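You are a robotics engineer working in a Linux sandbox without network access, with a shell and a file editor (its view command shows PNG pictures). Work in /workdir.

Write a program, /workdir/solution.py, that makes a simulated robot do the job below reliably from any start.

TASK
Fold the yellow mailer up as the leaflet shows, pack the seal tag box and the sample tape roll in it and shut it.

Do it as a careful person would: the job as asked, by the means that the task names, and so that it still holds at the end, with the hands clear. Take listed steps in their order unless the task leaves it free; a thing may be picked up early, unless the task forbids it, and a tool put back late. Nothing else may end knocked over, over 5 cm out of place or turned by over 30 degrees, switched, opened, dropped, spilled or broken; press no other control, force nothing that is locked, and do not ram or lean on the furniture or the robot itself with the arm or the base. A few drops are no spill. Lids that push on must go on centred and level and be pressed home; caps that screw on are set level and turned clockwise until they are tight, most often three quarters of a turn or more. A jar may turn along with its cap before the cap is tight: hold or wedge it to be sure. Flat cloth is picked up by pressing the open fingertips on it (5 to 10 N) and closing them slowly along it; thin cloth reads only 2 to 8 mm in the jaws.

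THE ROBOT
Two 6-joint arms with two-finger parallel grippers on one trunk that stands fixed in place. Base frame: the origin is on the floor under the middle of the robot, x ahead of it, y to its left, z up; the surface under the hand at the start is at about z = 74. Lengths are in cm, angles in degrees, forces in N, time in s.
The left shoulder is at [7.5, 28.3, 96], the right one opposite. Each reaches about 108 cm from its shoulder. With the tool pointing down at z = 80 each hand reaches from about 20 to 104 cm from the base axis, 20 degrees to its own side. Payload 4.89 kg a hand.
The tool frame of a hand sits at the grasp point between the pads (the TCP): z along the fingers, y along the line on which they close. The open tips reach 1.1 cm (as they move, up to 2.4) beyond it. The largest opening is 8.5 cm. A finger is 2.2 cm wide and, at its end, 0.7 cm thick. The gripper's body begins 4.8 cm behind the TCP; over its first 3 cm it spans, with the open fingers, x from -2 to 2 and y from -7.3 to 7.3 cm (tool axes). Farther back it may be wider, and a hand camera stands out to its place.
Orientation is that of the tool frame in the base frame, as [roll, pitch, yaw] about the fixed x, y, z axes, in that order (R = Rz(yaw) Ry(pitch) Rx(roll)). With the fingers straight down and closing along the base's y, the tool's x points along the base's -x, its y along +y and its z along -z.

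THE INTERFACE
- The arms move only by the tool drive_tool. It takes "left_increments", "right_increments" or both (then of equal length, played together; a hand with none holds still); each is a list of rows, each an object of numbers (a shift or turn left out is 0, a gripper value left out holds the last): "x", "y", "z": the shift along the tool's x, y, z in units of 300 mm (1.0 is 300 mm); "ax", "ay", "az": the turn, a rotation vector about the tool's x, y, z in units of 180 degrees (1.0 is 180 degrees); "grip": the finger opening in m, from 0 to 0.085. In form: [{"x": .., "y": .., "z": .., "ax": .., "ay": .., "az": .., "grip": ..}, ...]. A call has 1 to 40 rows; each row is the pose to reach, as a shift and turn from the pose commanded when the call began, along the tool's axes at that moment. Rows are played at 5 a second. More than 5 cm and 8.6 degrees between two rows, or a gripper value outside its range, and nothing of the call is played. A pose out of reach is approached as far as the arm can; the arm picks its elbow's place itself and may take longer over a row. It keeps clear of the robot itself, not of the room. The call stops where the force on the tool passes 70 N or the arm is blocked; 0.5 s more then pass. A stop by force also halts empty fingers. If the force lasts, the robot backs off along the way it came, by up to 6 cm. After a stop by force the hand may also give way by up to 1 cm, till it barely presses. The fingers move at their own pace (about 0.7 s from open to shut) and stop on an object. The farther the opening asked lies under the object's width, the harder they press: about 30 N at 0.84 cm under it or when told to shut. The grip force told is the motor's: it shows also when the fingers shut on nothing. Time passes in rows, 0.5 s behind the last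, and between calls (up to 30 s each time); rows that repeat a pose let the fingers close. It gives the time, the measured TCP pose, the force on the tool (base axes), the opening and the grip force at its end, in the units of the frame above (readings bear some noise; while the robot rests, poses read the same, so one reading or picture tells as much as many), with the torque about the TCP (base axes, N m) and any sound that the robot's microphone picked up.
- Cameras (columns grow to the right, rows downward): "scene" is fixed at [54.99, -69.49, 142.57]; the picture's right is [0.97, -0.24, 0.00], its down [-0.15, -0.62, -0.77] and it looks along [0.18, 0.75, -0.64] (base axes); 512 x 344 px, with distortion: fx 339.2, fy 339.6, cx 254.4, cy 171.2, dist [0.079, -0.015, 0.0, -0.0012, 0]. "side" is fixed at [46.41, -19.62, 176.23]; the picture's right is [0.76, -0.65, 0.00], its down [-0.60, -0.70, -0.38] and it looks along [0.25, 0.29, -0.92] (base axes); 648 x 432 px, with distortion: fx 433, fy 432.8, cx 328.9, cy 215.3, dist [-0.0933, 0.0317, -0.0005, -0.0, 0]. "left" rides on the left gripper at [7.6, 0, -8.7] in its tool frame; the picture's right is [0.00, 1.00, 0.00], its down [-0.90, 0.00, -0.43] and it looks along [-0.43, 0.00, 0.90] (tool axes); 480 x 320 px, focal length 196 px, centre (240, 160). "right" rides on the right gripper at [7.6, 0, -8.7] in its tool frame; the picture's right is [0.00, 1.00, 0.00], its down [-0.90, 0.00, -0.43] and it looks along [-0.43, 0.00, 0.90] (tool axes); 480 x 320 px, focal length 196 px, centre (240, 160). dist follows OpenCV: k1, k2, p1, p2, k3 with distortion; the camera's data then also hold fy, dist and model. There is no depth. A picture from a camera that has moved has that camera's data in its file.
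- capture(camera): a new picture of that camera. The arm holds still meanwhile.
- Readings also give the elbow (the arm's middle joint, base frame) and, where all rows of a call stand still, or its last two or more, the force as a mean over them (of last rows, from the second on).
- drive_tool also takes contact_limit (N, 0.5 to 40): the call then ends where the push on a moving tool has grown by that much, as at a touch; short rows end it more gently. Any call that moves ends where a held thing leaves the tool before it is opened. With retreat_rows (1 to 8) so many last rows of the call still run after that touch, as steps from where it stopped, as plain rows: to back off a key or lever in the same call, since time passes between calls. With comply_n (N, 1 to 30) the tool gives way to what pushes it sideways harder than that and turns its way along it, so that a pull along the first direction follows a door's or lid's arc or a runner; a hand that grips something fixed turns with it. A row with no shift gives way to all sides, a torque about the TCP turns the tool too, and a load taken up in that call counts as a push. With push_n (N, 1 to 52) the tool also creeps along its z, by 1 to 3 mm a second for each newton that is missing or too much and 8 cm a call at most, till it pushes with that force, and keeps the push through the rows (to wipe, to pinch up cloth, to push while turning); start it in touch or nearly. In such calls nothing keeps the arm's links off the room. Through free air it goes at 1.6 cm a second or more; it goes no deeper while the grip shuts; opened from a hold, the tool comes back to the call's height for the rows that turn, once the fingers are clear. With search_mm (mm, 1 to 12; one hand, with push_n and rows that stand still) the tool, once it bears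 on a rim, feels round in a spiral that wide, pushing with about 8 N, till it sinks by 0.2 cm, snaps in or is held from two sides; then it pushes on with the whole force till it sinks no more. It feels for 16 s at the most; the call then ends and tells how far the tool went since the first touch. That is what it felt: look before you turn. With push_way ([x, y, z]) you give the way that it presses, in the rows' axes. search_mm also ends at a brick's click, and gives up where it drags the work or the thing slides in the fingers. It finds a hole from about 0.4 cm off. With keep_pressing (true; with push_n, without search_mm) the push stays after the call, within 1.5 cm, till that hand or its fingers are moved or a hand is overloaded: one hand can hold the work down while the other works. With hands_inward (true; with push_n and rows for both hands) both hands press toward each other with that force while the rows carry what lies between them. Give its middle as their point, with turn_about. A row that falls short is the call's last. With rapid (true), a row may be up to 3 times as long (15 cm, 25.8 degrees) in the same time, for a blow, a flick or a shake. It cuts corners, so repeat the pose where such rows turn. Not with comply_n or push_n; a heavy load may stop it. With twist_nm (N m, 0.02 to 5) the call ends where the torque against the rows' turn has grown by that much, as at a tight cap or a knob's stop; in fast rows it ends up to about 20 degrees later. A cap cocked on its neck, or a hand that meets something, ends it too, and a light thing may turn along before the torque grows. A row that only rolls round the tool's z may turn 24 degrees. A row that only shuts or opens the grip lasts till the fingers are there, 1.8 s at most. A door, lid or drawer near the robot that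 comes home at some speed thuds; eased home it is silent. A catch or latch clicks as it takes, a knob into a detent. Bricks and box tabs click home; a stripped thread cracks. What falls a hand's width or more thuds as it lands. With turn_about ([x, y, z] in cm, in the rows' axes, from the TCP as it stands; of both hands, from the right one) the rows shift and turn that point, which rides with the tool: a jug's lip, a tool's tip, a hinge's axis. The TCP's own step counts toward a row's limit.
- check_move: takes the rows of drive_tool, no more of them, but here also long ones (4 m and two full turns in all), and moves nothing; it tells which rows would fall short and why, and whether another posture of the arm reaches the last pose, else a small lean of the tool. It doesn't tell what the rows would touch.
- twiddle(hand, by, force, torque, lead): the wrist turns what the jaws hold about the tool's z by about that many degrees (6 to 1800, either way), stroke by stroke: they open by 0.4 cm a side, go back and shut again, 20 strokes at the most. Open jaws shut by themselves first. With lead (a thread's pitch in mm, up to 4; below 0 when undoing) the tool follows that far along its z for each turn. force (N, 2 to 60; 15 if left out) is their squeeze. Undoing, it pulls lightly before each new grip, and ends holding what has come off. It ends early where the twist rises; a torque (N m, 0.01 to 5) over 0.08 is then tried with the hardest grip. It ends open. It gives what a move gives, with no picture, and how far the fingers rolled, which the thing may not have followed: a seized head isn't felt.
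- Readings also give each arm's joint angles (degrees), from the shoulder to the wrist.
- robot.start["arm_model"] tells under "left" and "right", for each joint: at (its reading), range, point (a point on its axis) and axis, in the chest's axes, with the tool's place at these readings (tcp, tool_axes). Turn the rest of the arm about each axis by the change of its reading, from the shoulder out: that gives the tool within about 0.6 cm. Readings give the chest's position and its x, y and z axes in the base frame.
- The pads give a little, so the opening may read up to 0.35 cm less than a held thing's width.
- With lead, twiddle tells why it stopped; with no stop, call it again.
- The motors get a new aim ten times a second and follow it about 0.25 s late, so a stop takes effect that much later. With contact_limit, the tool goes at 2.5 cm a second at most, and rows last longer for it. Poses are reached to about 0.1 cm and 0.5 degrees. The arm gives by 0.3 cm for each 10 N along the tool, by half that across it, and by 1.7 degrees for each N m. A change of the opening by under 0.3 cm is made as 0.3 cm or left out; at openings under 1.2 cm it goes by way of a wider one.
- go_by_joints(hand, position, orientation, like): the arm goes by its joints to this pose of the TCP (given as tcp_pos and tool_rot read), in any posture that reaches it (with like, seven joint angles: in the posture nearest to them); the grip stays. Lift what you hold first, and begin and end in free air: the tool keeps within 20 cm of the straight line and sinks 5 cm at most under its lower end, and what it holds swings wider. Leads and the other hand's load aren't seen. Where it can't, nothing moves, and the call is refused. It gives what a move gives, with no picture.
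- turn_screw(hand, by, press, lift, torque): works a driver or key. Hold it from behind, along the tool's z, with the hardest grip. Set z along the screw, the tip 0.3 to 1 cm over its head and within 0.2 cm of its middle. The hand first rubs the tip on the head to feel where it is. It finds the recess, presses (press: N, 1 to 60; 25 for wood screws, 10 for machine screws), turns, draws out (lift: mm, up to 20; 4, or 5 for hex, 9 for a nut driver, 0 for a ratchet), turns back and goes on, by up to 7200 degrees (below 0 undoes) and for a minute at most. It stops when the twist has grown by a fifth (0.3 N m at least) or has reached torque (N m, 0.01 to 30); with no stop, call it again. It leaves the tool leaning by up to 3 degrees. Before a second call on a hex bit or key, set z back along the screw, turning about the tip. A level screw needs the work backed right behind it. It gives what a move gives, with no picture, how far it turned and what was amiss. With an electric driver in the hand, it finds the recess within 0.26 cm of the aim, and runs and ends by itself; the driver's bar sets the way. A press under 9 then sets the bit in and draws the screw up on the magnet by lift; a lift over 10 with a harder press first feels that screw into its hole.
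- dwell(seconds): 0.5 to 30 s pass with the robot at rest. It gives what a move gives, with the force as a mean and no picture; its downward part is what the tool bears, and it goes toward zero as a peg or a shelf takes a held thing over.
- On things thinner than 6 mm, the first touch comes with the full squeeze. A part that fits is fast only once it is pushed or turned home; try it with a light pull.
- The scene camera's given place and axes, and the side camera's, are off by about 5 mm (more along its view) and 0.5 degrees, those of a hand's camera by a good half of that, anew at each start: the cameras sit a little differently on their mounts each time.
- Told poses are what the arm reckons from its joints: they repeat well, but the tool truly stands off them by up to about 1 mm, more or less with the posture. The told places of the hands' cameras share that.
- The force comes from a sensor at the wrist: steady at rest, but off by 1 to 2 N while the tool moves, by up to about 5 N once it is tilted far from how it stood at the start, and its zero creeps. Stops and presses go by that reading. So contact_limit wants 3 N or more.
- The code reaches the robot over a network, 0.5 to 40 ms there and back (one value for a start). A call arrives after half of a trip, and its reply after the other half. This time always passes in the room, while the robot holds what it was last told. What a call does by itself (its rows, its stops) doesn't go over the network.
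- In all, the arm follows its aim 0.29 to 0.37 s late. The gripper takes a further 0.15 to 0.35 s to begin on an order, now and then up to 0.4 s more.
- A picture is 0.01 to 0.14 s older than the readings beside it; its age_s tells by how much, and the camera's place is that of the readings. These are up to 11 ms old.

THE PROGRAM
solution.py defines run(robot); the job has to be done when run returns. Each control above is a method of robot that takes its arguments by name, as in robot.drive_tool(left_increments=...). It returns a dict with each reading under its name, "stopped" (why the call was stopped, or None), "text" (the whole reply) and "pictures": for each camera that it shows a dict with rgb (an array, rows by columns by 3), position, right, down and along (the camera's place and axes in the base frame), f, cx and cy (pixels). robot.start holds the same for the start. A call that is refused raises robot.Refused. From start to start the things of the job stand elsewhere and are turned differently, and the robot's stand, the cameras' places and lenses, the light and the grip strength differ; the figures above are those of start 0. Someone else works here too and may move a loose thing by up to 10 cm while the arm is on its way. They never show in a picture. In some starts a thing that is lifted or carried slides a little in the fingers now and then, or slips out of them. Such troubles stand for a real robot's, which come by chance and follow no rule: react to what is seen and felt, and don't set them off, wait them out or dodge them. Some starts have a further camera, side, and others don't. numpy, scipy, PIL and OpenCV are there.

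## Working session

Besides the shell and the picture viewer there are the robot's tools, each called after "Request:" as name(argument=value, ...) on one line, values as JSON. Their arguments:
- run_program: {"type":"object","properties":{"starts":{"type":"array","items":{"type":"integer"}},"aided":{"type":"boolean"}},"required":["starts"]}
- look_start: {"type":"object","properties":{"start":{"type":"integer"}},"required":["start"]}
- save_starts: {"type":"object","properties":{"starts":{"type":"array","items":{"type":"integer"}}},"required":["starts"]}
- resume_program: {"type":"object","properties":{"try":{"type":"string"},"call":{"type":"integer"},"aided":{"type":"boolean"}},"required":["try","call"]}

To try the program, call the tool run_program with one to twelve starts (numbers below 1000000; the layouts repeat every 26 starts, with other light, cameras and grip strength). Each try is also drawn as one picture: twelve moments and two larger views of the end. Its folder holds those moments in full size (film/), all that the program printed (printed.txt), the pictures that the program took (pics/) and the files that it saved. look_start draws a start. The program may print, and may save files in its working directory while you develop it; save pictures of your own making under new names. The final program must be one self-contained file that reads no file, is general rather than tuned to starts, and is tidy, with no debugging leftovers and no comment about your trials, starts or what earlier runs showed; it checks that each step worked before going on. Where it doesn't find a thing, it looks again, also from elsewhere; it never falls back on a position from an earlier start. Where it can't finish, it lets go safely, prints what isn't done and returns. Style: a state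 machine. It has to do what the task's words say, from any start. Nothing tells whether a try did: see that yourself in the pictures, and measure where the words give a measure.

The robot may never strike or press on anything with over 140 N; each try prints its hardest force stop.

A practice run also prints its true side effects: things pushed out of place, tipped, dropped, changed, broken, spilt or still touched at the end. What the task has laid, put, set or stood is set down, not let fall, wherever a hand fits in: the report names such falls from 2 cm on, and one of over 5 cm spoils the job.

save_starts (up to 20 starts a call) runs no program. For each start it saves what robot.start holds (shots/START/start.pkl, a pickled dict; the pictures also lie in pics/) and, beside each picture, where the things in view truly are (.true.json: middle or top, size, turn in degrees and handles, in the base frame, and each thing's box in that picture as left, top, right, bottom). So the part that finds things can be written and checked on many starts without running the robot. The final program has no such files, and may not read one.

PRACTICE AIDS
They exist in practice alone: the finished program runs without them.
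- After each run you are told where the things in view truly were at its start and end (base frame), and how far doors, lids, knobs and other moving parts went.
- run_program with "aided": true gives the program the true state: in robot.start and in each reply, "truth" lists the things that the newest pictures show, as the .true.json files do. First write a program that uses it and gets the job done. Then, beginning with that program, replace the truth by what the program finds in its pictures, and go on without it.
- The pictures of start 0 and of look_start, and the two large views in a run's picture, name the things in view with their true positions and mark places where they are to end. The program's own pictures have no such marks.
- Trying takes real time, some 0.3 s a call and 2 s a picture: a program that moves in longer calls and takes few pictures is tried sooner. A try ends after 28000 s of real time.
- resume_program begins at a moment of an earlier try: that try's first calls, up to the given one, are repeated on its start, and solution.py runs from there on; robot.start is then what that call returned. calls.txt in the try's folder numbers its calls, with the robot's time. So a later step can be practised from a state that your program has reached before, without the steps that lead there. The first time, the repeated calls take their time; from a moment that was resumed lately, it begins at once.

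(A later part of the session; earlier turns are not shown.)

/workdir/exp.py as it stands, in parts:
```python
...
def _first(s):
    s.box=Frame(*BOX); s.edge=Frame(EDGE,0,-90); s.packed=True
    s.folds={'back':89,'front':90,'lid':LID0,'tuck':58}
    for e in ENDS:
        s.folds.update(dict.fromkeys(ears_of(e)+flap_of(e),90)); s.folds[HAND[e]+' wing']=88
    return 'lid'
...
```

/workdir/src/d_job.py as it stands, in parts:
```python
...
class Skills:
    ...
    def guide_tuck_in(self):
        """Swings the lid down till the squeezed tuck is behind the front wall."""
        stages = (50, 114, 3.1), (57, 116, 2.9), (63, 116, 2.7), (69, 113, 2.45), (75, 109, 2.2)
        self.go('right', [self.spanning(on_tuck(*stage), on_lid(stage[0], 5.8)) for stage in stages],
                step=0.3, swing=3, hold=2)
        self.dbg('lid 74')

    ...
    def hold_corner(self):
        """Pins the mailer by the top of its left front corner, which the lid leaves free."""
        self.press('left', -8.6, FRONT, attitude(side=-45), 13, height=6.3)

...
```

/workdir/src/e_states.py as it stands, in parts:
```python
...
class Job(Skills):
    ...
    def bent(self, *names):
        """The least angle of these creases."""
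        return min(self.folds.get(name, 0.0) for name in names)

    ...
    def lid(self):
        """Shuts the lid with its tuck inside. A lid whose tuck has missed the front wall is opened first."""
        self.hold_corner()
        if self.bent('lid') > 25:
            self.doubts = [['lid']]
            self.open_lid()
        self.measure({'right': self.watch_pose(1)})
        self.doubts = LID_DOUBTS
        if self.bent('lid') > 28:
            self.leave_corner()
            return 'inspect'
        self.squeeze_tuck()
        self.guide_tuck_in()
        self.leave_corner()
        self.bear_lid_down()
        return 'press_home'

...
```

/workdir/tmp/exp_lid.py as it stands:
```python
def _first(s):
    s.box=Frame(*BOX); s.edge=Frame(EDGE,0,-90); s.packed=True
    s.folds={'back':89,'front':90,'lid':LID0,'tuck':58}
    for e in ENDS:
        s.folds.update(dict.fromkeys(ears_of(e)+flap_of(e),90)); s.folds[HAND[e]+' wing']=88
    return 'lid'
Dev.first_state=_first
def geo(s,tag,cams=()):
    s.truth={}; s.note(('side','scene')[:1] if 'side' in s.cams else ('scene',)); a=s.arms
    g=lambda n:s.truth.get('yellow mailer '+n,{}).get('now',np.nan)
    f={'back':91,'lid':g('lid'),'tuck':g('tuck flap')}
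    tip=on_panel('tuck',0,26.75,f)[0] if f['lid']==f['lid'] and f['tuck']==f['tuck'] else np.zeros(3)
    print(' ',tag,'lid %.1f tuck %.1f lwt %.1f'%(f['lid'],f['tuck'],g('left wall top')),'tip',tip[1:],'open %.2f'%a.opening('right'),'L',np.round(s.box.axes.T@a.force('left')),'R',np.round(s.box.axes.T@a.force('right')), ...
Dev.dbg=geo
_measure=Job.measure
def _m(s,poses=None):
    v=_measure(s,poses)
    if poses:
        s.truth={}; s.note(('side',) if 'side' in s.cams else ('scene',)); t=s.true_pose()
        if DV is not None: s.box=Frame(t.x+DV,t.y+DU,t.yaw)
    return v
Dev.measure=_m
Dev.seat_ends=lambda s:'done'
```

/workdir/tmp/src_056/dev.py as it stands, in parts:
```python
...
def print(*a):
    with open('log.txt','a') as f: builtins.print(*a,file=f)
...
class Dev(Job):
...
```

```bash
cd /workdir; python3 - <<'E'
import glob,re,numpy as np
for pat,name in ((r'\*\d+ seen \S+ lid=-?\d+ tuck=[3-6]\d ','before lid'),(r'\*\d+ seen \S+ back=\S+ front=\S+ \(','walls')):
    D=[]
    for f in sorted(glob.glob('runs/04[2-5]_*/log.txt')):
        for l in open(f):
            if re.match(pat,l):
                m=re.search(r'd\[\s*(\S+)\s+(\S+?)\s*\] (\S+)',l)
                if m: D.append([float(x) for x in m.groups()])
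    D=np.array(D); print(name,len(D),D.mean(0).round(2),D.std(0).round(2),D.min(0),D.max(0))
E
grep -h -e 'lid 42' -e 'lid 74' runs/044_*/log.txt | sed -e 's/ [lr][a-z][a-z]=[0-9]*//g' | cut -c1-110
```

```text
before lid 27 [-0.01 -0.07  0.17] [0.1  0.13 0.73] [-0.16 -0.67 -0.5 ] [0.2  0.05 3.7 ]
walls 96 [-0.02 -0.03  0.09] [0.08 0.06 0.24] [-0.21 -0.17 -0.3 ] [0.15 0.1  1.  ]
  lid 42 d[-0.05 -0.12] 0.1 bw=91 tf=113  L [ 0.  0. -1.] R [-0. -1.  6.]
  lid 74 d[-0.04  0.21] 0.3 tf=109  L [ 0.  0. -1.] R [-0.  0.  5.]
  lid 42 d[-0.14 -0.05] 0.0 bw=91 tf=112  L [-0.  0.  0.] R [ 0. -1.  7.]
  lid 74 d[-0.15 -0.02] -0.3 tf=111  L [-0.  0.  0.] R [-1.  1.  5.]
  lid 42 d[ 0.04 -0.14] 0.1 bw=91 tf=115  L [-1. -0.  0.] R [ 1. -2.  3.]
  lid 74 d[0.03 0.  ] -0.0 tf=112  L [-1.  0.  1.] R [ 1. -1.  6.]
  lid 42 d[-0.09 -0.07] -0.0 bw=91 tf=112  L [ 0.  0. -0.] R [ 1. -1.  6.]
  lid 74 d[-0.09  0.18] -0.0 tf=109  L [ 0.  0. -0.] R [ 1. -1.  6.]
  lid 42 d[-0.1   0.02] 0.0 bw=91  L [ 0. -1.  0.] R [-1. -1.  3.]
  lid 74 d[-0.14 -0.06] 0.4 tf=111  L [ 0. -0.  0.] R [-1.  2.  5.]
  lid 42 d[-0.01 -0.1 ] 0.1 bw=91 tf=112  L [-0. -0.  0.] R [-2. -1.  8.]
  lid 74 d[-0.   -0.01] 0.1 tf=110  L [-0. -0.  1.] R [-1.  0.  6.]
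  lid 42 d[-0.06 -0.02] -0.1 bw=91 tf=112  L [-1.  0. -1.] R [ 0. -0.  8.]
  lid 74 d[-0.05  0.24] -0.2 tf=108  L [-1.  0. -0.] R [ 1. -2.  5.]
  lid 42 d[ 0.18 -0.08] -0.1 bw=91 tf=115  L [-0.  1.  0.] R [ 1. -1.  9.]
  lid 74 d[0.18 0.19] -0.0 tf=108  L [0. 0. 0.] R [ 1. -1.  4.]
```

```bash
cd /workdir; python3 - <<'E'
p='src/e_states.py'; s=open(p).read()
s=s.replace('''        self.hold_corner()
        if self.bent('lid') > 25:''','''        pinned = self.box
        self.hold_corner()
        if self.bent('lid') > 25:''')
s=s.replace('''        if self.bent('lid') > 28:
''','''        if self.bent('lid') > 28 or np.linalg.norm(self.box.origin - pinned.origin) > 1.2:
''')
open(p,'w').write(s)
E
(echo "BOX=(67.8,0.75,-90.3); EDGE=58.6; LID0=55; DV=0.0; DU=0"; cat tmp/exp_lid.py | sed "s/'tuck':58/'tuck':(58 if LID0<25 else 48)/") > exp.py; ./build.sh
```

```text
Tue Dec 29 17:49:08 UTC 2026
```

Request:
resume_program(try="056_start303", call=249, aided=true)

```text
start 303: the program ran to its end; ended at 683 s after 32 calls; force stops 0; side effects: none; picture: runs/062_start303/film.png
truly, at the start (base frame, cm): yellow mailer middle [73.3, 2.7, 74.1], turned -93.0 degrees; seal tag box middle [83.5, 32.9, 74.8], turned -37.0 degrees; yellow mailer inside top [73.7, 2.7, 74.3], turned -93.0 degrees; sample tape roll middle [74.7, -29.5, 74.9], turned -14.0 degrees; yellow mailer left front ear middle [65.8, 14.3, 74.1], turned to -0.0 degrees (shut 90.0, open 0.0); yellow mailer left inner wall middle [74.2, 21.7, 74.1], turned to -0.0 degrees (shut 90.0, open 0.0); yellow mailer left wall top middle [74.0, 18.4, 74.1], turned to -0.0 degrees (shut 90.0, open 0.0); yellow mailer right front ear middle [64.7, -8.2, 74.1], turned to -0.0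 degrees (shut 90.0, open 0.0); yellow mailer left outer wall middle [73.9, 15.1, 74.1], turned to -0.0 degrees (shut 90.0, open 0.0); yellow mailer right inner wall middle [72.4, -16.4, 74.1], turned to -0.0 degrees (shut 90.0, open 0.0); yellow mailer right wall top middle [72.6, -13.1, 74.1], turned to -0.0 degrees (shut 90.0, open 0.0); yellow mailer right outer wall middle [72.7, -9.7, 74.1], turned to -0.0 degrees (shut 90.0, open 0.0); yellow mailer front wall middle [65.1, 3.1, 74.1], turned to 0.0 degrees (shut 90.0, open 0.0); yellow mailer left back ear middle [81.9, 13.5, 74.1], turned to 0.0 degrees (shut 90.0, open 0.0); yellow mailer right back ear middle [80.8, -8.9, 74.1], turned to 0.0 degrees (shut 90.0, open 0.0)
truly, at the end (base frame, cm): yellow mailer left wall top middle [68.0, 9.8, 80.2], turned to 91.4 degrees (shut 90.0, open 0.0); yellow mailer right wall top middle [68.2, -8.2, 80.3], turned to 89.9 degrees (shut 90.0, open 0.0); yellow mailer left outer wall middle [68.0, 10.2, 77.2], turned to 89.6 degrees (shut 90.0, open 0.0); yellow mailer right outer wall middle [68.2, -8.5, 77.2], turned to 89.5 degrees (shut 90.0, open 0.0); yellow mailer left inner wall middle [68.0, 9.5, 77.3], turned to 87.9 degrees (shut 90.0, open 0.0); yellow mailer right lid wing middle [68.3, -7.4, 77.8], turned to 89.0 degrees (shut 90.0, open 0.0); yellow mailer right inner wall middle [68.2, -7.8, 77.3], turned to 89.4 degrees (shut 90.0, open 0.0); yellow mailer lid middle [68.1, 0.8, 80.0], turned to 91.5 degrees (shut 90.0, open 0.0); yellow mailer back wall middle [73.2, 0.9, 77.2], turned to 90.9 degrees (shut 90.0, open 0.0); yellow mailer front wall middle [62.9, 0.8, 77.2], turned to 89.5 degrees (shut 90.0, open 0.0); mailer leaflet middle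 [114.4, 9.6, 87.3], turned -77.0 degrees
truly, parts that move: yellow mailer left front ear turns from 90 (shut) to 0 (open) degrees: -0 at the start, -0 to 89.5 on the way, 89.5 at the end; yellow mailer left inner wall turns from 90 (shut) to 0 (open) degrees: -0 at the start, -0 to 88 on the way, 87.9 at the end; yellow mailer left wall top turns from 90 (shut) to 0 (open) degrees: -0 at the start, -0 to 91.4 on the way, 91.4 at the end; yellow mailer right front ear turns from 90 (shut) to 0 (open) degrees: -0 at the start, -0 to 89.5 on the way, 89.4 at the end; yellow mailer left outer wall turns from 90 (shut) to 0 (open) degrees: -0 at the start, -0 to 89.7 on the way, 89.6 at the end; yellow mailer right inner wall turns from 90 (shut) to 0 (open) degrees: -0 at the start, -0 to 89.4 on the way, 89.4 at the end; yellow mailer right wall top turns from 90 (shut) to 0 (open) degrees: -0 at the start, -0 to 90 on the way, 89.9 at the end; yellow mailer right outer wall turns from 90 (shut) to 0 (open) degrees: -0 at the start, -0 to 89.6 on the way, 89.5 at the end
```

```bash
cd /workdir; ./lg 062_start303 200
```

```text
== lid t=620 c=0
 lid back lid -26.5 tuck 46.6 lwt 91.4 tip [ 7.5 20.45] open 0.00 L[ 1 -2 12] R [ 2 -4 -2] d[-0.05 0.34] 1.3 t1
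*1 seen 0.92 lid=-5 tuck=36 (68.5 0.8 -89.2) d[-0.01 -0.36] 0.2 bw=89 fw=91 lid=-5 liw=88 llw=89 low=90 lwt=91 rfe=89 riw=89 rlw=88 row=90 rwt=90 tf=52 
 lid 42 lid 41.2 tuck 109.2 lwt 91.4 tip [-4.42 8.86] open 4.52 L[ 2 -1 13] R [ 0 -2 2] d[-0 0] 0.0
 lid 74 lid 70.0 tuck 110.0 lwt 91.4 tip [-4.43 3.97] open 4.20 L[ 2 -1 12] R [-0 -3 5] d[0 0] 0.0
 lid 78 lid 73.3 tuck 102.4 lwt 91.4 tip [-5.01 3.44] open 7.04 L[ 1 -1 -1] R [ 1 -1 3] d[-0.03 -0.07] -0.5
 down lid 91.5 tuck 88.1 lwt 91.4 tip [-5 0.29] open 7.04 L[ 2 -0 -1] R [ 0 -1 3] d[-0.03 -0.07] -0.5
== press_home t=671 c=23
 pressed lid 91.5 tuck 88.1 lwt 91.4 tip [-5 0.29] open 0.00 L[ 0 -0 -0] R [-0 -1 0] d[-0.03 -0.07] -0.5
*2 seen 0.95 lid=100 tuck=100 (68.2 1.1 -89.4) d[ 0.29 -0.09] 0.0 bw=91 fw=90 lid=92 liw=88 llw=89 low=90 lwt=91 rfe=89 riw=89 rlw=89 row=90 rwt=90 tf=88 
== seat_ends t=683 c=32
The mailer is folded, packed and shut.
```

```bash
cd /workdir; sed -i 's/stages = (50, 114, 3.1), (57, 116, 2.9), (63, 116, 2.7), (69, 113, 2.45), (75, 109, 2.2)/stages = (50, 116, 3.1), (57, 118, 2.9), (63, 118, 2.7), (69, 115, 2.45), (75, 110, 2.2)/' src/d_job.py; grep -n "stages = (50" src/d_job.py
cat > exp.py <<'E'
_dbg=Dev.dbg
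def _dbg2(s,tag,cams=('side',)):
    if tag.startswith('lid') or tag in('down','pressed'): s.shown={k:v for k,v in s.shown.items() if k not in('lid','tf')}
    _dbg(s,tag,cams)
Dev.dbg=_dbg2
E
./build.sh
```

```text
470:        stages = (50, 116, 3.1), (57, 118, 2.9), (63, 118, 2.7), (69, 115, 2.45), (75, 110, 2.2)
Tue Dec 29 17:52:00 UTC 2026
```

Request:
run_program(starts=[301,303,305,306,311,220,215,216], aided=true)

```text
start 301: the program ran to its end; ended at 707 s after 344 calls; force stops 0; side effects: none; picture: runs/063_start301/film.png
truly, at the start (base frame, cm): yellow mailer middle [78.1, 6.0, 74.1], turned -21.0 degrees; seal tag box middle [68.0, 34.6, 74.8], turned 118.0 degrees; yellow mailer inside top [78.2, 6.4, 74.3], turned -21.0 degrees; sample tape roll middle [81.6, -19.7, 74.9], turned 112.0 degrees; yellow mailer left inner wall middle [60.3, 13.0, 74.1], turned to -0.0 degrees (shut 90.0, open 0.0); yellow mailer left wall top middle [63.4, 11.8, 74.1], turned to -0.0 degrees (shut 90.0, open 0.0); yellow mailer left back ear middle [70.5, 17.6, 74.1], turned to 0.0 degrees (shut 90.0, open 0.0); yellow mailer left outer wall middle [66.5, 10.5, 74.1], turned to -0.0 degrees (shut 90.0, open 0.0); yellow mailer left lid wing middle [74.3, 25.0, 74.1], turned to 0.0 degrees (shut 90.0, open 0.0); yellow mailer left front ear middle [64.6, 2.6, 74.1], turned to -0.0 degrees (shut 90.0, open 0.0); yellow mailer back wall middle [81.0, 13.7, 74.1], turned to -0.0 degrees (shut 90.0, open 0.0); yellow mailer lid middle [84.0, 21.2, 74.1], turned to -0.0 degrees (shut 90.0, open 0.0); yellow mailer tuck flap middle [86.8, 28.3, 74.1], turned to -0.0 degrees (shut 90.0, open 0.0); yellow mailer front wall middle [75.1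, -1.6, 74.1], turned to 0.0 degrees (shut 90.0, open 0.0)
truly, at the end (base frame, cm): yellow mailer right wall top middle [66.4, -8.8, 80.2], turned to 93.0 degrees (shut 90.0, open 0.0); yellow mailer left wall top middle [66.4, 9.3, 80.2], turned to 94.1 degrees (shut 90.0, open 0.0); yellow mailer right outer wall middle [66.4, -9.1, 77.2], turned to 89.6 degrees (shut 90.0, open 0.0); yellow mailer left outer wall middle [66.4, 9.6, 77.2], turned to 89.6 degrees (shut 90.0, open 0.0); yellow mailer right lid wing middle [66.5, -7.9, 77.8], turned to 90.6 degrees (shut 90.0, open 0.0); yellow mailer left lid wing middle [66.5, 8.5, 77.8], turned to 89.1 degrees (shut 90.0, open 0.0); yellow mailer right inner wall middle [66.4, -8.4, 77.2], turned to 86.3 degrees (shut 90.0, open 0.0); yellow mailer left inner wall middle [66.4, 8.9, 77.2], turned to 85.2 degrees (shut 90.0, open 0.0); yellow mailer lid middle [66.4, 0.3, 80.0], turned to 91.5 degrees (shut 90.0, open 0.0); yellow mailer back wall middle [71.5, 0.2, 77.2], turned to 91.1 degrees (shut 90.0, open 0.0); yellow mailer tuck flap middle [61.5, 0.3, 77.1], turned to 88.1 degrees (shut 90.0, open 0.0); yellow mailer front wall middle [61.2, 0.3, 77.2], turned to 89.2 degrees (shut 90.0, open 0.0)
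truly, parts that move: yellow mailer left inner wall turns from 90 (shut) to 0 (open) degrees: -0 at the start, -0 to 110 on the way, 85.2 at the end; yellow mailer left wall top turns from 90 (shut) to 0 (open) degrees: -0 at the start, -0.2 to 98.1 on the way, 94.1 at the end; yellow mailer left back ear turns from 90 (shut) to 0 (open) degrees: 0 at the start, -68.1 to 152 on the way, 89.5 at the end; yellow mailer left outer wall turns from 90 (shut) to 0 (open) degrees: -0 at the start, -0 to 90.4 on the way, 89.6 at the end; yellow mailer left lid wing turns from 90 (shut) to 0 (open) degrees: 0 at the start, -0.1 to 162.6 on the way, 89.1 at the end; yellow mailer left front ear turns from 90 (shut) to 0 (open) degrees: -0 at the start, -0 to 153 on the way, 89.4 at the end; yellow mailer back wall turns from 90 (shut) to 0 (open) degrees: -0 at the start, -0.1 to 159.5 on the way, 91.1 at the end; yellow mailer lid turns from 90 (shut) to 0 (open) degrees: -0 at the start, -8.3 to 91.5 on the way, 91.5 at the end

start 303: the program ran to its end; ended at 657 s after 327 calls; force stops 0; side effects: none; picture: runs/063_start303/film.png
truly, at the start (base frame, cm): yellow mailer middle [73.3, 2.7, 74.1], turned -93.0 degrees; seal tag box middle [83.5, 32.9, 74.8], turned -37.0 degrees; yellow mailer inside top [73.7, 2.7, 74.3], turned -93.0 degrees; sample tape roll middle [74.7, -29.5, 74.9], turned -14.0 degrees; yellow mailer left front ear middle [65.8, 14.3, 74.1], turned to -0.0 degrees (shut 90.0, open 0.0); yellow mailer left inner wall middle [74.2, 21.7, 74.1], turned to -0.0 degrees (shut 90.0, open 0.0); yellow mailer left wall top middle [74.0, 18.4, 74.1], turned to -0.0 degrees (shut 90.0, open 0.0); yellow mailer right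 front ear middle [64.7, -8.2, 74.1], turned to -0.0 degrees (shut 90.0, open 0.0); yellow mailer left outer wall middle [73.9, 15.1, 74.1], turned to -0.0 degrees (shut 90.0, open 0.0); yellow mailer right inner wall middle [72.4, -16.4, 74.1], turned to -0.0 degrees (shut 90.0, open 0.0); yellow mailer right wall top middle [72.6, -13.1, 74.1], turned to -0.0 degrees (shut 90.0, open 0.0); yellow mailer right outer wall middle [72.7, -9.7, 74.1], turned to -0.0 degrees (shut 90.0, open 0.0); yellow mailer front wall middle [65.1, 3.1, 74.1], turned to 0.0 degrees (shut 90.0, open 0.0); yellow mailer left back ear middle [81.9, 13.5, 74.1], turned to 0.0 degrees (shut 90.0, open 0.0); yellow mailer right back ear middle [80.8, -8.9, 74.1], turned to 0.0 degrees (shut 90.0, open 0.0)
truly, at the end (base frame, cm): yellow mailer right wall top middle [66.3, -8.7, 80.2], turned to 92.1 degrees (shut 90.0, open 0.0); yellow mailer left wall top middle [66.7, 9.3, 80.2], turned to 94.1 degrees (shut 90.0, open 0.0); yellow mailer right outer wall middle [66.3, -9.0, 77.2], turned to 89.6 degrees (shut 90.0, open 0.0); yellow mailer left outer wall middle [66.7, 9.7, 77.2], turned to 89.6 degrees (shut 90.0, open 0.0); yellow mailer right lid wing middle [66.4, -7.8, 77.8], turned to 90.9 degrees (shut 90.0, open 0.0); yellow mailer right inner wall middle [66.3, -8.3, 77.3], turned to 87.3 degrees (shut 90.0, open 0.0); yellow mailer left lid wing middle [66.8, 8.6, 77.8], turned to 89.0 degrees (shut 90.0, open 0.0); yellow mailer left inner wall middle [66.7, 9.0, 77.2], turned to 85.2 degrees (shut 90.0, open 0.0); yellow mailer lid middle [66.5, 0.3, 80.1], turned to 91.0 degrees (shut 90.0, open 0.0); yellow mailer back wall middle [71.6, 0.2, 77.2], turned to 91.2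 degrees (shut 90.0, open 0.0); yellow mailer tuck flap middle [61.6, 0.4, 77.2], turned to 88.6 degrees (shut 90.0, open 0.0); yellow mailer front wall middle [61.3, 0.5, 77.2], turned to 89.2 degrees (shut 90.0, open 0.0)
truly, parts that move: yellow mailer left front ear turns from 90 (shut) to 0 (open) degrees: -0 at the start, -0 to 155.1 on the way, 89.4 at the end; yellow mailer left inner wall turns from 90 (shut) to 0 (open) degrees: -0 at the start, -0 to 110.2 on the way, 85.2 at the end; yellow mailer left wall top turns from 90 (shut) to 0 (open) degrees: -0 at the start, -0.2 to 98.1 on the way, 94.1 at the end; yellow mailer right front ear turns from 90 (shut) to 0 (open) degrees: -0 at the start, -0 to 155.2 on the way, 89.4 at the end; yellow mailer left outer wall turns from 90 (shut) to 0 (open) degrees: -0 at the start, -0 to 90.4 on the way, 89.6 at the end; yellow mailer right inner wall turns from 90 (shut) to 0 (open) degrees: -0 at the start, -0 to 109.4 on the way, 87.3 at the end; yellow mailer right wall top turns from 90 (shut) to 0 (open) degrees: -0 at the start, -0 to 97.6 on the way, 92.1 at the end; yellow mailer right outer wall turns from 90 (shut) to 0 (open) degrees: -0 at the start, -0 to 90.4 on the way, 89.6 at the end

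start 305: the program ran to its end; ended at 706 s after 354 calls; force stops 0; side effects: none; picture: runs/063_start305/film.png
truly, at the start (base frame, cm): yellow mailer middle [78.0, 8.0, 74.1], turned -103.0 degrees; seal tag box middle [68.1, 27.9, 74.8], turned 145.0 degrees; yellow mailer inside top [78.4, 7.9, 74.3], turned -103.0 degrees; sample tape roll middle [78.1, -21.2, 74.9], turned -95.0 degrees; yellow mailer right inner wall middle [73.8, -10.6, 74.1], turned to -0.0 degrees (shut 90.0, open 0.0); yellow mailer right wall top middle [74.6, -7.4, 74.1], turned to -0.0 degrees (shut 90.0, open 0.0); yellow mailer right front ear middle [67.7, -1.2, 74.1], turned to -0.0 degrees (shut 90.0, open 0.0); yellow mailer right outer wall middle [75.3, -4.1, 74.1], turned to -0.0 degrees (shut 90.0, open 0.0); yellow mailer left front ear middle [72.7, 20.8, 74.1], turned to -0.0 degrees (shut 90.0, open 0.0); yellow mailer right back ear middle [83.4, -4.7, 74.1], turned to 0.0 degrees (shut 90.0, open 0.0); yellow mailer left wall top middle [81.5, 23.4, 74.1], turned to -0.0 degrees (shut 90.0, open 0.0); yellow mailer left inner wall middle [82.3, 26.6, 74.1], turned to -0.0 degrees (shut 90.0, open 0.0); yellow mailer left outer wall middle [80.8, 20.1, 74.1], turned to -0.0 degrees (shut 90.0, open 0.0); yellow mailer front wall middle [70.1, 9.8, 74.1], turned to 0.0 degrees (shut 90.0, open 0.0); yellow mailer right lid wing middle [91.6, -5.7, 74.1], turned to 0.0 degrees (shut 90.0, open 0.0); yellow mailer back wall middle [86.1, 6.2, 74.1], turned to -0.0 degrees (shut 90.0, open 0.0)
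truly, at the end (base frame, cm): yellow mailer left wall top middle [66.4, 9.8, 80.2], turned to 94.3 degrees (shut 90.0, open 0.0); yellow mailer right wall top middle [66.4, -8.3, 80.2], turned to 92.2 degrees (shut 90.0, open 0.0); yellow mailer left outer wall middle [66.4, 10.1, 77.2], turned to 89.6 degrees (shut 90.0, open 0.0); yellow mailer right outer wall middle [66.4, -8.6, 77.2], turned to 89.6 degrees (shut 90.0, open 0.0); yellow mailer left lid wing middle [66.5, 9.0, 77.8], turned to 89.0 degrees (shut 90.0, open 0.0); yellow mailer left inner wall middle [66.4, 9.4, 77.2], turned to 85.0 degrees (shut 90.0, open 0.0); yellow mailer right inner wall middle [66.4, -7.9, 77.3], turned to 87.1 degrees (shut 90.0, open 0.0); yellow mailer lid middle [66.4, 0.7, 80.0], turned to 91.5 degrees (shut 90.0, open 0.0); yellow mailer back wall middle [71.5, 0.7, 77.2], turned to 91.1 degrees (shut 90.0, open 0.0); yellow mailer tuck flap middle [61.5, 0.7, 77.1], turned to 88.1 degrees (shut 90.0, open 0.0); yellow mailer front wall middle [61.2, 0.7, 77.2], turned to 89.2 degrees (shut 90.0, open 0.0)
truly, parts that move: yellow mailer right inner wall turns from 90 (shut) to 0 (open) degrees: -0 at the start, -0 to 111 on the way, 87.1 at the end; yellow mailer right wall top turns from 90 (shut) to 0 (open) degrees: -0 at the start, -0 to 97.5 on the way, 92.2 at the end; yellow mailer right front ear turns from 90 (shut) to 0 (open) degrees: -0 at the start, -0 to 150.6 on the way, 89.4 at the end; yellow mailer right outer wall turns from 90 (shut) to 0 (open) degrees: -0 at the start, -0.1 to 90.4 on the way, 89.6 at the end; yellow mailer left front ear turns from 90 (shut) to 0 (open) degrees: -0 at the start, -0 to 155.8 on the way, 89.4 at the end;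 yellow mailer right back ear turns from 90 (shut) to 0 (open) degrees: 0 at the start, -56.6 to 148.5 on the way, 89.5 at the end; yellow mailer left wall top turns from 90 (shut) to 0 (open) degrees: -0 at the start, -0.2 to 98.1 on the way, 94.3 at the end; yellow mailer left inner wall turns from 90 (shut) to 0 (open) degrees: -0 at the start, -0 to 110.1 on the way, 85 at the end

start 306: the program ran to its end; ended at 696 s after 336 calls; force stops 0; side effects: none; picture: runs/063_start306/film.png
truly, at the start (base frame, cm): yellow mailer middle [72.1, -21.9, 74.1], turned -55.0 degrees; seal tag box middle [73.3, 15.3, 74.8], turned 178.0 degrees; yellow mailer inside top [72.4, -21.7, 74.3], turned -55.0 degrees; sample tape roll middle [69.4, -49.8, 74.9], turned -142.0 degrees; yellow mailer left inner wall middle [61.1, -6.4, 74.1], turned to -0.0 degrees (shut 90.0, open 0.0); yellow mailer left wall top middle [63.0, -9.1, 74.1], turned to -0.0 degrees (shut 90.0, open 0.0); yellow mailer left back ear middle [72.2, -8.1, 74.1], turned to 0.0 degrees (shut 90.0, open 0.0); yellow mailer left outer wall middle [64.9, -11.8, 74.1], turned to -0.0 degrees (shut 90.0, open 0.0); yellow mailer front wall middle [65.4, -26.7, 74.1], turned to 0.0 degrees (shut 90.0, open 0.0); yellow mailer left lid wing middle [79.3, -4.0, 74.1], turned to 0.0 degrees (shut 90.0, open 0.0); yellow mailer right front ear middle [72.1, -35.8, 74.1], turned to -0.0 degrees (shut 90.0, open 0.0); yellow mailer left front ear middle [59.0, -17.4, 74.1], turned to -0.0 degrees (shut 90.0, open 0.0); yellow mailer back wall middle [78.8, -17.2, 74.1], turned to -0.0 degrees (shut 90.0, open 0.0); yellow mailer right outer wall middle [79.3, -32.0, 74.1],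 turned to -0.0 degrees (shut 90.0, open 0.0); yellow mailer lid middle [85.4, -12.5, 74.1], turned to -0.0 degrees (shut 90.0, open 0.0); yellow mailer right wall top middle [81.3, -34.8, 74.1], turned to -0.0 degrees (shut 90.0, open 0.0)
truly, at the end (base frame, cm): yellow mailer left wall top middle [66.4, 9.6, 80.2], turned to 92.2 degrees (shut 90.0, open 0.0); yellow mailer right wall top middle [66.7, -8.4, 80.2], turned to 91.2 degrees (shut 90.0, open 0.0); yellow mailer left outer wall middle [66.4, 10.0, 77.2], turned to 89.6 degrees (shut 90.0, open 0.0); yellow mailer right outer wall middle [66.7, -8.8, 77.2], turned to 89.5 degrees (shut 90.0, open 0.0); yellow mailer left lid wing middle [66.5, 8.8, 78.0], turned to 89.8 degrees (shut 90.0, open 0.0); yellow mailer right lid wing middle [66.7, -7.6, 78.0], turned to 88.9 degrees (shut 90.0, open 0.0); yellow mailer right inner wall middle [66.7, -8.0, 77.3], turned to 88.2 degrees (shut 90.0, open 0.0); yellow mailer lid middle [66.6, 0.6, 80.2], turned to 89.2 degrees (shut 90.0, open 0.0); yellow mailer back wall middle [71.7, 0.7, 77.2], turned to 91.2 degrees (shut 90.0, open 0.0); yellow mailer tuck flap middle [61.7, 0.5, 77.5], turned to 90.4 degrees (shut 90.0, open 0.0); yellow mailer front wall middle [61.4, 0.5, 77.2], turned to 89.2 degrees (shut 90.0, open 0.0)
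truly, parts that move: yellow mailer left inner wall turns from 90 (shut) to 0 (open) degrees: -0 at the start, -0 to 109.7 on the way, 87.1 at the end; yellow mailer left wall top turns from 90 (shut) to 0 (open) degrees: -0 at the start, -0.2 to 98 on the way, 92.2 at the end; yellow mailer left back ear turns from 90 (shut) to 0 (open) degrees: 0 at the start, -57 to 149.9 on the way, 89.5 at the end; yellow mailer left outer wall turns from 90 (shut) to 0 (open) degrees: -0 at the start, -0 to 90.4 on the way, 89.6 at the end; yellow mailer front wall turns from 90 (shut) to 0 (open) degrees: 0 at the start, 0 to 101.1 on the way, 89.2 at the end; yellow mailer left lid wing turns from 90 (shut) to 0 (open) degrees: 0 at the start, 0 to 163.8 on the way, 89.8 at the end; yellow mailer right front ear turns from 90 (shut) to 0 (open) degrees: -0 at the start, -0 to 156.7 on the way, 89.4 at the end; yellow mailer left front ear turns from 90 (shut) to 0 (open) degrees: -0 at the start, -0 to 152.8 on the way, 89.4 at the end

start 311: the program ran to its end; ended at 679 s after 333 calls; force stops 0; side effects: none; picture: runs/063_start311/film.png
truly, at the start (base frame, cm): yellow mailer middle [65.3, 2.2, 74.1], turned -107.0 degrees; seal tag box middle [65.7, 29.8, 74.8], turned 55.0 degrees; yellow mailer inside top [65.7, 2.1, 74.3], turned -107.0 degrees; sample tape roll middle [78.1, -29.2, 74.9], turned -141.0 degrees; yellow mailer left front ear middle [60.9, 15.3, 74.1], turned to -0.0 degrees (shut 90.0, open 0.0); yellow mailer left inner wall middle [70.9, 20.4, 74.1], turned to -0.0 degrees (shut 90.0, open 0.0); yellow mailer left wall top middle [70.0, 17.3, 74.1], turned to -0.0 degrees (shut 90.0, open 0.0); yellow mailer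 left outer wall middle [69.0, 14.1, 74.1], turned to -0.0 degrees (shut 90.0, open 0.0); yellow mailer front wall middle [57.5, 4.6, 74.1], turned to 0.0 degrees (shut 90.0, open 0.0); yellow mailer left back ear middle [76.3, 10.6, 74.1], turned to 0.0 degrees (shut 90.0, open 0.0); yellow mailer back wall middle [73.2, -0.2, 74.1], turned to -0.0 degrees (shut 90.0, open 0.0)
truly, at the end (base frame, cm): yellow mailer left wall top middle [61.4, 10.0, 80.2], turned to 94.1 degrees (shut 90.0, open 0.0); yellow mailer right wall top middle [61.8, -8.1, 80.2], turned to 93.2 degrees (shut 90.0, open 0.0); yellow mailer left outer wall middle [61.4, 10.3, 77.2], turned to 89.6 degrees (shut 90.0, open 0.0); yellow mailer right outer wall middle [61.8, -8.4, 77.2], turned to 89.6 degrees (shut 90.0, open 0.0); yellow mailer right lid wing middle [61.9, -7.3, 77.8], turned to 89.0 degrees (shut 90.0, open 0.0); yellow mailer left inner wall middle [61.4, 9.6, 77.2], turned to 85.2 degrees (shut 90.0, open 0.0); yellow mailer right inner wall middle [61.8, -7.7, 77.2], turned to 86.1 degrees (shut 90.0, open 0.0); yellow mailer lid middle [61.6, 0.9, 80.0], turned to 91.5 degrees (shut 90.0, open 0.0); yellow mailer back wall middle [66.7, 1.0, 77.2], turned to 91.1 degrees (shut 90.0, open 0.0); yellow mailer front wall middle [56.4, 0.8, 77.2], turned to 89.3 degrees (shut 90.0, open 0.0)
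truly, parts that move: yellow mailer left front ear turns from 90 (shut) to 0 (open) degrees: -0 at the start, -0 to 152.9 on the way, 89.4 at the end; yellow mailer left inner wall turns from 90 (shut) to 0 (open) degrees: -0 at the start, -0 to 110 on the way, 85.2 at the end; yellow mailer left wall top turns from 90 (shut) to 0 (open) degrees: -0 at the start, -0.2 to 98.1 on the way, 94.1 at the end; yellow mailer left outer wall turns from 90 (shut) to 0 (open) degrees: -0 at the start, -0 to 90.4 on the way, 89.6 at the end; yellow mailer front wall turns from 90 (shut) to 0 (open) degrees: 0 at the start, 0 to 100.4 on the way, 89.3 at the end; yellow mailer left back ear turns from 90 (shut) to 0 (open) degrees: 0 at the start, -60.5 to 150.2 on the way, 89.5 at the end; yellow mailer back wall turns from 90 (shut) to 0 (open) degrees: -0 at the start, -0 to 157.3 on the way, 91.1 at the end; yellow mailer right back ear turns from 90 (shut) to 0 (open) degrees: 0 at the start, -60.5 to 149.8 on the way, 89.5 at the end

start 220: the program ran to its end; ended at 660 s after 315 calls; force stops 0; side effects: none; picture: runs/063_start220/film.png
truly, at the start (base frame, cm): yellow mailer middle [78.4, -12.3, 74.1], turned -121.0 degrees; seal tag box middle [81.1, 35.4, 74.8], turned -113.0 degrees; yellow mailer inside top [78.7, -12.5, 74.3], turned -121.0 degrees; sample tape roll middle [79.1, -41.1, 74.9], turned -161.0 degrees; yellow mailer right inner wall middle [68.5, -28.7, 74.1], turned to -0.0 degrees (shut 90.0, open 0.0); yellow mailer right wall top middle [70.3, -25.9, 74.1], turned to -0.0 degrees (shut 90.0, open 0.0); yellow mailer right outer wall middle [72.0, -23.0, 74.1], turned to -0.0 degrees (shut 90.0, open 0.0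); yellow mailer right back ear middle [79.5, -26.1, 74.1], turned to 0.0 degrees (shut 90.0, open 0.0); yellow mailer right lid wing middle [86.9, -29.7, 74.1], turned to 0.0 degrees (shut 90.0, open 0.0); yellow mailer right front ear middle [65.7, -17.8, 74.1], turned to -0.0 degrees (shut 90.0, open 0.0); yellow mailer left front ear middle [77.3, 1.5, 74.1], turned to -0.0 degrees (shut 90.0, open 0.0); yellow mailer back wall middle [85.4, -16.6, 74.1], turned to -0.0 degrees (shut 90.0, open 0.0); yellow mailer front wall middle [71.4, -8.1, 74.1], turned to 0.0 degrees (shut 90.0, open 0.0); yellow mailer lid middle [92.3, -20.7, 74.1], turned to -0.0 degrees (shut 90.0, open 0.0); yellow mailer tuck flap middle [98.9, -24.7, 74.1], turned to -0.0 degrees (shut 90.0, open 0.0); yellow mailer left wall top middle [86.5, 1.2, 74.1], turned to -0.0 degrees (shut 90.0, open 0.0)
truly, at the end (base frame, cm): yellow mailer left wall top middle [71.6, 9.2, 80.2], turned to 94.0 degrees (shut 90.0, open 0.0); yellow mailer right wall top middle [71.8, -8.8, 80.2], turned to 90.9 degrees (shut 90.0, open 0.0); yellow mailer left outer wall middle [71.6, 9.6, 77.2], turned to 89.6 degrees (shut 90.0, open 0.0); yellow mailer right outer wall middle [71.8, -9.1, 77.2], turned to 89.5 degrees (shut 90.0, open 0.0); yellow mailer left lid wing middle [71.7, 8.5, 77.8], turned to 89.0 degrees (shut 90.0, open 0.0); yellow mailer left inner wall middle [71.6, 8.9, 77.2], turned to 85.3 degrees (shut 90.0, open 0.0); yellow mailer right inner wall middle [71.8, -8.4, 77.3], turned to 88.4 degrees (shut 90.0, open 0.0); yellow mailer lid middle [71.7, 0.2, 80.0], turned to 91.5 degrees (shut 90.0, open 0.0); yellow mailer back wall middle [76.8, 0.3, 77.2], turned to 91.1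 degrees (shut 90.0, open 0.0); yellow mailer front wall middle [66.5, 0.2, 77.2], turned to 89.2 degrees (shut 90.0, open 0.0); mailer leaflet middle [114.4, 10.1, 87.3], turned -74.0 degrees
truly, parts that move: yellow mailer right inner wall turns from 90 (shut) to 0 (open) degrees: -0 at the start, -0 to 108.2 on the way, 88.4 at the end; yellow mailer right wall top turns from 90 (shut) to 0 (open) degrees: -0 at the start, -0 to 98.4 on the way, 90.9 at the end; yellow mailer right outer wall turns from 90 (shut) to 0 (open) degrees: -0 at the start, -0 to 90.4 on the way, 89.5 at the end; yellow mailer right back ear turns from 90 (shut) to 0 (open) degrees: 0 at the start, -57.8 to 149.8 on the way, 89.5 at the end; yellow mailer right lid wing turns from 90 (shut) to 0 (open) degrees: 0 at the start, 0 to 160.2 on the way, 89 at the end; yellow mailer right front ear turns from 90 (shut) to 0 (open) degrees: -0 at the start, -0 to 153.5 on the way, 89.4 at the end; yellow mailer left front ear turns from 90 (shut) to 0 (open) degrees: -0 at the start, -0 to 155.1 on the way, 89.4 at the end; yellow mailer back wall turns from 90 (shut) to 0 (open) degrees: -0 at the start, -0 to 156.6 on the way, 91.1 at the end

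start 215: the program ran to its end; ended at 692 s after 336 calls; force stops 0; side effects: none; picture: runs/063_start215/film.png
truly, at the start (base frame, cm): yellow mailer middle [76.7, -15.1, 74.1], turned 22.0 degrees; seal tag box middle [71.9, 43.0, 74.8], turned 92.0 degrees; yellow mailer inside top [76.6, -14.7, 74.3], turned 22.0 degrees; sample tape roll middle [64.9, -37.1, 74.9], turned -153.0 degrees; yellow mailer left front ear middle [69.4, -26.8, 74.1], turned to -0.0 degrees (shut 90.0, open 0.0); yellow mailer front wall middle [79.8, -22.7, 74.1], turned to 0.0 degrees (shut 90.0, open 0.0); yellow mailer tuck flap middle [67.6, 7.0, 74.1], turned to -0.0 degrees (shut 90.0, open 0.0); yellow mailer left outer wall middle [65.2, -19.8, 74.1], turned to -0.0 degrees (shut 90.0, open 0.0); yellow mailer left wall top middle [62.1, -21.1, 74.1], turned to -0.0 degrees (shut 90.0, open 0.0); yellow mailer left inner wall middle [59.1, -22.4, 74.1], turned to -0.0 degrees (shut 90.0, open 0.0); yellow mailer lid middle [70.5, -0.1, 74.1], turned to -0.0 degrees (shut 90.0, open 0.0); yellow mailer left lid wing middle [60.9, -4.0, 74.1], turned to 0.0 degrees (shut 90.0, open 0.0); yellow mailer right lid wing middle [80.2, 3.9, 74.1], turned to 0.0 degrees (shut 90.0, open 0.0); yellow mailer right front ear middle [90.2, -18.3, 74.1], turned to -0.0 degrees (shut 90.0, open 0.0); yellow mailer left back ear middle [63.3, -11.9, 74.1], turned to 0.0 degrees (shut 90.0, open 0.0); yellow mailer back wall middle [73.6, -7.5, 74.1], turned to -0.0 degrees (shut 90.0, open 0.0)
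truly, at the end (base frame, cm): yellow mailer left wall top middle [66.7, 9.7, 80.2], turned to 94.2 degrees (shut 90.0, open 0.0); yellow mailer right wall top middle [66.6, -8.4, 80.2], turned to 92.6 degrees (shut 90.0, open 0.0); yellow mailer left outer wall middle [66.7, 10.0, 77.2], turned to 89.6 degrees (shut 90.0, open 0.0); yellow mailer right outer wall middle [66.6, -8.7, 77.2], turned to 89.6 degrees (shut 90.0, open 0.0); yellow mailer left lid wing middle [66.8, 8.9, 77.8], turned to 89.3 degrees (shut 90.0, open 0.0); yellow mailer right lid wing middle [66.8, -7.6, 77.8], turned to 89.0 degrees (shut 90.0, open 0.0); yellow mailer left inner wall middle [66.7, 9.3, 77.2], turned to 85.1 degrees (shut 90.0, open 0.0); yellow mailer right inner wall middle [66.6, -8.0, 77.3], turned to 86.8 degrees (shut 90.0, open 0.0); yellow mailer lid middle [66.7, 0.6, 80.0], turned to 91.5 degrees (shut 90.0, open 0.0); yellow mailer back wall middle [71.7, 0.6, 77.2], turned to 91.1 degrees (shut 90.0, open 0.0); yellow mailer tuck flap middle [61.8, 0.6, 77.1], turned to 88.1 degrees (shut 90.0, open 0.0); yellow mailer front wall middle [61.5, 0.6, 77.2], turned to 89.3 degrees (shut 90.0, open 0.0)
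truly, parts that move: yellow mailer left front ear turns from 90 (shut) to 0 (open) degrees: -0 at the start, -0 to 153.8 on the way, 89.4 at the end; yellow mailer front wall turns from 90 (shut) to 0 (open) degrees: 0 at the start, 0 to 100.5 on the way, 89.3 at the end; yellow mailer tuck flap turns from 90 (shut) to 0 (open) degrees: -0 at the start, -0 to 111.1 on the way, 88.1 at the end; yellow mailer left outer wall turns from 90 (shut) to 0 (open) degrees: -0 at the start, -0 to 90.4 on the way, 89.6 at the end; yellow mailer left wall top turns from 90 (shut) to 0 (open) degrees: -0 at the start, -0.2 to 98 on the way, 94.2 at the end; yellow mailer left inner wall turns from 90 (shut) to 0 (open) degrees: -0 at the start, -0 to 109.9 on the way, 85.1 at the end; yellow mailer lid turns from 90 (shut) to 0 (open) degrees: -0 at the start, -8.7 to 91.5 on the way, 91.5 at the end; yellow mailer left lid wing turns from 90 (shut) to 0 (open) degrees: 0 at the start, 0 to 163.1 on the way, 89.3 at the end

start 216: the program ran to its end; ended at 699 s after 341 calls; force stops 0; side effects: none; picture: runs/063_start216/film.png
truly, at the start (base frame, cm): yellow mailer middle [77.6, -4.8, 74.1], turned 15.0 degrees; seal tag box middle [71.7, 31.8, 74.8], turned -39.0 degrees; yellow mailer inside top [77.5, -4.5, 74.3], turned 15.0 degrees; sample tape roll middle [85.1, -30.2, 74.9], turned 134.0 degrees; yellow mailer left front ear middle [68.8, -15.5, 74.1], turned to -0.0 degrees (shut 90.0, open 0.0); yellow mailer left lid wing middle [63.5, 8.3, 74.1], turned to 0.0 degrees (shut 90.0, open 0.0); yellow mailer front wall middle [79.7, -12.8, 74.1], turned to 0.0 degrees (shut 90.0, open 0.0); yellow mailer tuck flap middle [71.6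, 18.3, 74.1], turned to -0.0 degrees (shut 90.0, open 0.0); yellow mailer left wall top middle [62.4, -8.8, 74.1], turned to -0.0 degrees (shut 90.0, open 0.0); yellow mailer left inner wall middle [59.2, -9.6, 74.1], turned to -0.0 degrees (shut 90.0, open 0.0); yellow mailer left outer wall middle [65.6, -8.0, 74.1], turned to -0.0 degrees (shut 90.0, open 0.0); yellow mailer lid middle [73.6, 10.9, 74.1], turned to -0.0 degrees (shut 90.0, open 0.0); yellow mailer left back ear middle [64.7, 0.1, 74.1], turned to 0.0 degrees (shut 90.0, open 0.0); yellow mailer right front ear middle [90.6, -9.8, 74.1], turned to -0.0 degrees (shut 90.0, open 0.0); yellow mailer back wall middle [75.6, 3.1, 74.1], turned to -0.0 degrees (shut 90.0, open 0.0); yellow mailer right lid wing middle [83.7, 13.5, 74.1], turned to 0.0 degrees (shut 90.0, open 0.0)
truly, at the end (base frame, cm): yellow mailer left wall top middle [66.8, 10.0, 80.2], turned to 94.1 degrees (shut 90.0, open 0.0); yellow mailer right wall top middle [66.5, -8.1, 80.3], turned to 89.8 degrees (shut 90.0, open 0.0); yellow mailer left outer wall middle [66.8, 10.3, 77.2], turned to 89.6 degrees (shut 90.0, open 0.0); yellow mailer right outer wall middle [66.5, -8.4, 77.2], turned to 89.5 degrees (shut 90.0, open 0.0); yellow mailer left lid wing middle [66.8, 9.1, 78.0], turned to 90.1 degrees (shut 90.0, open 0.0); yellow mailer right lid wing middle [66.6, -7.3, 78.0], turned to 89.2 degrees (shut 90.0, open 0.0); yellow mailer left inner wall middle [66.8, 9.6, 77.2], turned to 85.2 degrees (shut 90.0, open 0.0); yellow mailer right inner wall middle [66.5, -7.7, 77.3], turned to 89.6 degrees (shut 90.0, open 0.0); yellow mailer lid middle [66.7, 0.9, 80.2], turned to 89.0 degrees (shut 90.0, open 0.0);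 yellow mailer back wall middle [71.8, 0.9, 77.2], turned to 91.2 degrees (shut 90.0, open 0.0); yellow mailer tuck flap middle [61.8, 1.0, 77.5], turned to 90.6 degrees (shut 90.0, open 0.0); yellow mailer front wall middle [61.5, 1.0, 77.2], turned to 89.2 degrees (shut 90.0, open 0.0)
truly, parts that move: yellow mailer left front ear turns from 90 (shut) to 0 (open) degrees: -0 at the start, -0 to 158.4 on the way, 89.4 at the end; yellow mailer left lid wing turns from 90 (shut) to 0 (open) degrees: 0 at the start, 0 to 164.1 on the way, 90.1 at the end; yellow mailer front wall turns from 90 (shut) to 0 (open) degrees: 0 at the start, 0 to 100.2 on the way, 89.2 at the end; yellow mailer tuck flap turns from 90 (shut) to 0 (open) degrees: -0 at the start, -0 to 112.9 on the way, 90.6 at the end; yellow mailer left wall top turns from 90 (shut) to 0 (open) degrees: -0 at the start, -0.3 to 98.1 on the way, 94.1 at the end; yellow mailer left inner wall turns from 90 (shut) to 0 (open) degrees: -0 at the start, -0 to 109.8 on the way, 85.2 at the end; yellow mailer left outer wall turns from 90 (shut) to 0 (open) degrees: -0 at the start, -0 to 90.4 on the way, 89.6 at the end; yellow mailer lid turns from 90 (shut) to 0 (open) degrees: -0 at the start, -10 to 89 on the way, 89 at the end
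```

```bash
cd /workdir; ./lgs '063_*' | grep . | sed -e 's/calibrate crease walls overfold ears-1 ears1 roll_end1 roll_end-1/../; s/wing1 wing-1 tuck/../' | cut -c1-420; for d in runs/063_*; do echo -n "${d:15} "; grep -h -e 'lid 42' -e 'lid 74' -e 'lid 78' $d/log.txt | sed -e 's/ [lr][a-z][a-z]=[0-9]*//g; s/ [bf]w=[0-9]*//g; s/ L \[.*//; s/  */ /g' | tr '\n' '|'; echo; done
```

```text
063_start215 turn turn turn turn calibrate crease [resync left 0.9] walls [resync left 1.7] overfold [STOP row 5 (left hand): the held thing left the tool] ears-1 ears1 roll_end1 roll_end-1 pack make_room pack .. lid press_home seat_ends <The mailer is folded, packed and shut.>
063_start216 park turn turn turn calibrate crease [resync left 1.0] walls [resync left 1.7] overfold [STOP row 5 (left hand): the held thing left the tool] ears-1 ears1 roll_end1 roll_end-1 pack make_room pack .. lid press_home seat_ends <The mailer is folded, packed and shut.>
063_start220 turn calibrate crease [resync left 1.0] walls [resync left 1.7] overfold [STOP row 5 (left hand): the held thing left the tool] ears-1 ears1 roll_end1 roll_end-1 pack make_room pack .. lid press_home seat_ends <The mailer is folded, packed and shut.>
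063_start301 park turn turn calibrate crease [resync left 0.9] walls [resync left 1.7] overfold [STOP row 5 (left hand): the held thing left the tool] ears-1 ears1 roll_end1 roll_end-1 pack make_room pack .. lid [STOP row 13 (right hand): the held thing left the tool] press_home seat_ends <The mailer is folded, packed and shut.>
063_start303 park turn calibrate crease [resync left 1.1] walls [resync left 1.6] overfold [STOP row 5 (left hand): the held thing left the tool] ears-1 ears1 roll_end1 roll_end-1 pack make_room pack .. lid press_home seat_ends <The mailer is folded, packed and shut.>
063_start305 park park turn turn calibrate crease [resync left 1.1] walls [resync left 1.7] overfold [STOP row 5 (left hand): the held thing left the tool] ears-1 ears1 roll_end1 roll_end-1 [STOP row 12 (left hand): the held thing left the tool] pack make_room pack .. lid press_home seat_ends <The mailer is folded, packed and shut.>
063_start306 park turn turn calibrate crease [resync left 0.9] walls [resync left 1.7] overfold [STOP row 5 (left hand): the held thing left the tool] ears-1 ears1 roll_end1 roll_end-1 pack make_room pack .. lid [STOP row 4 (right hand): the held thing left the tool] [STOP row 4 (right hand): the held thing left the tool] press_home seat_ends <The mailer is folded, packed and shut.>
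063_start311 park turn turn calibrate crease [resync left 1.0] walls [resync left 1.6] overfold [STOP row 5 (left hand): the held thing left the tool] ears-1 ears1 roll_end1 roll_end-1 pack make_room pack .. lid [STOP row 8 (right hand): the held thing left the tool] press_home seat_ends <The mailer is folded, packed and shut.>
15  lid 42 d[ 0.12 -0.05] -0.0 tf=111 | lid 74 d[ 0.12 -0.05] -0.0 tf=111 | lid 78 d[ 0.14 -0.14] -0.1 tf=103 |
16  lid 42 d[-0.02 -0.12] -0.4 tf=112 | lid 74 d[-0.02 -0.06] -0.2 tf=113 | lid 78 d[ 0.01 -0.25] -0.3 tf=104 |
20  lid 42 d[0.17 0.08] -0.0 tf=111 | lid 74 d[0.17 0.09] -0.3 tf=109 | lid 78 d[0.18 0.11] -0.1 tf=103 |
01  lid 42 d[ 0.06 -0.01] -0.0 tf=111 | lid 74 d[ 0.09 -0.02] -0.3 tf=115 | lid 78 d[ 0.04 -0.32] -0.7 tf=101 |
03  lid 42 d[ 0.12 -0.08] -0.2 tf=114 | lid 74 d[ 0.2 -0.18] -0.8 tf=120 | lid 78 d[ 0.16 -0.32] -1.2 tf=103 |
05  lid 42 d[ 0.13 -0.11] -0.6 tf=116 | lid 74 d[ 0.13 -0.05] -0.4 tf=113 | lid 78 d[ 0.11 -0.21] 0.1 tf=103 |
06  lid 42 d[ 0.17 -0.1 ] 0.3 tf=110 | lid 74 d[ 0.17 -0.12] -0.2 tf=116 | lid 78 d[ 0.17 -0.17] 0.5 tf=104 |
11  lid 42 d[ 0.05 -0.07] -0.1 tf=109 | lid 74 d[ 0.05 -0.04] 0.0 tf=114 | lid 78 d[ 0.14 -0.15] 0.1 tf=101 |
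```

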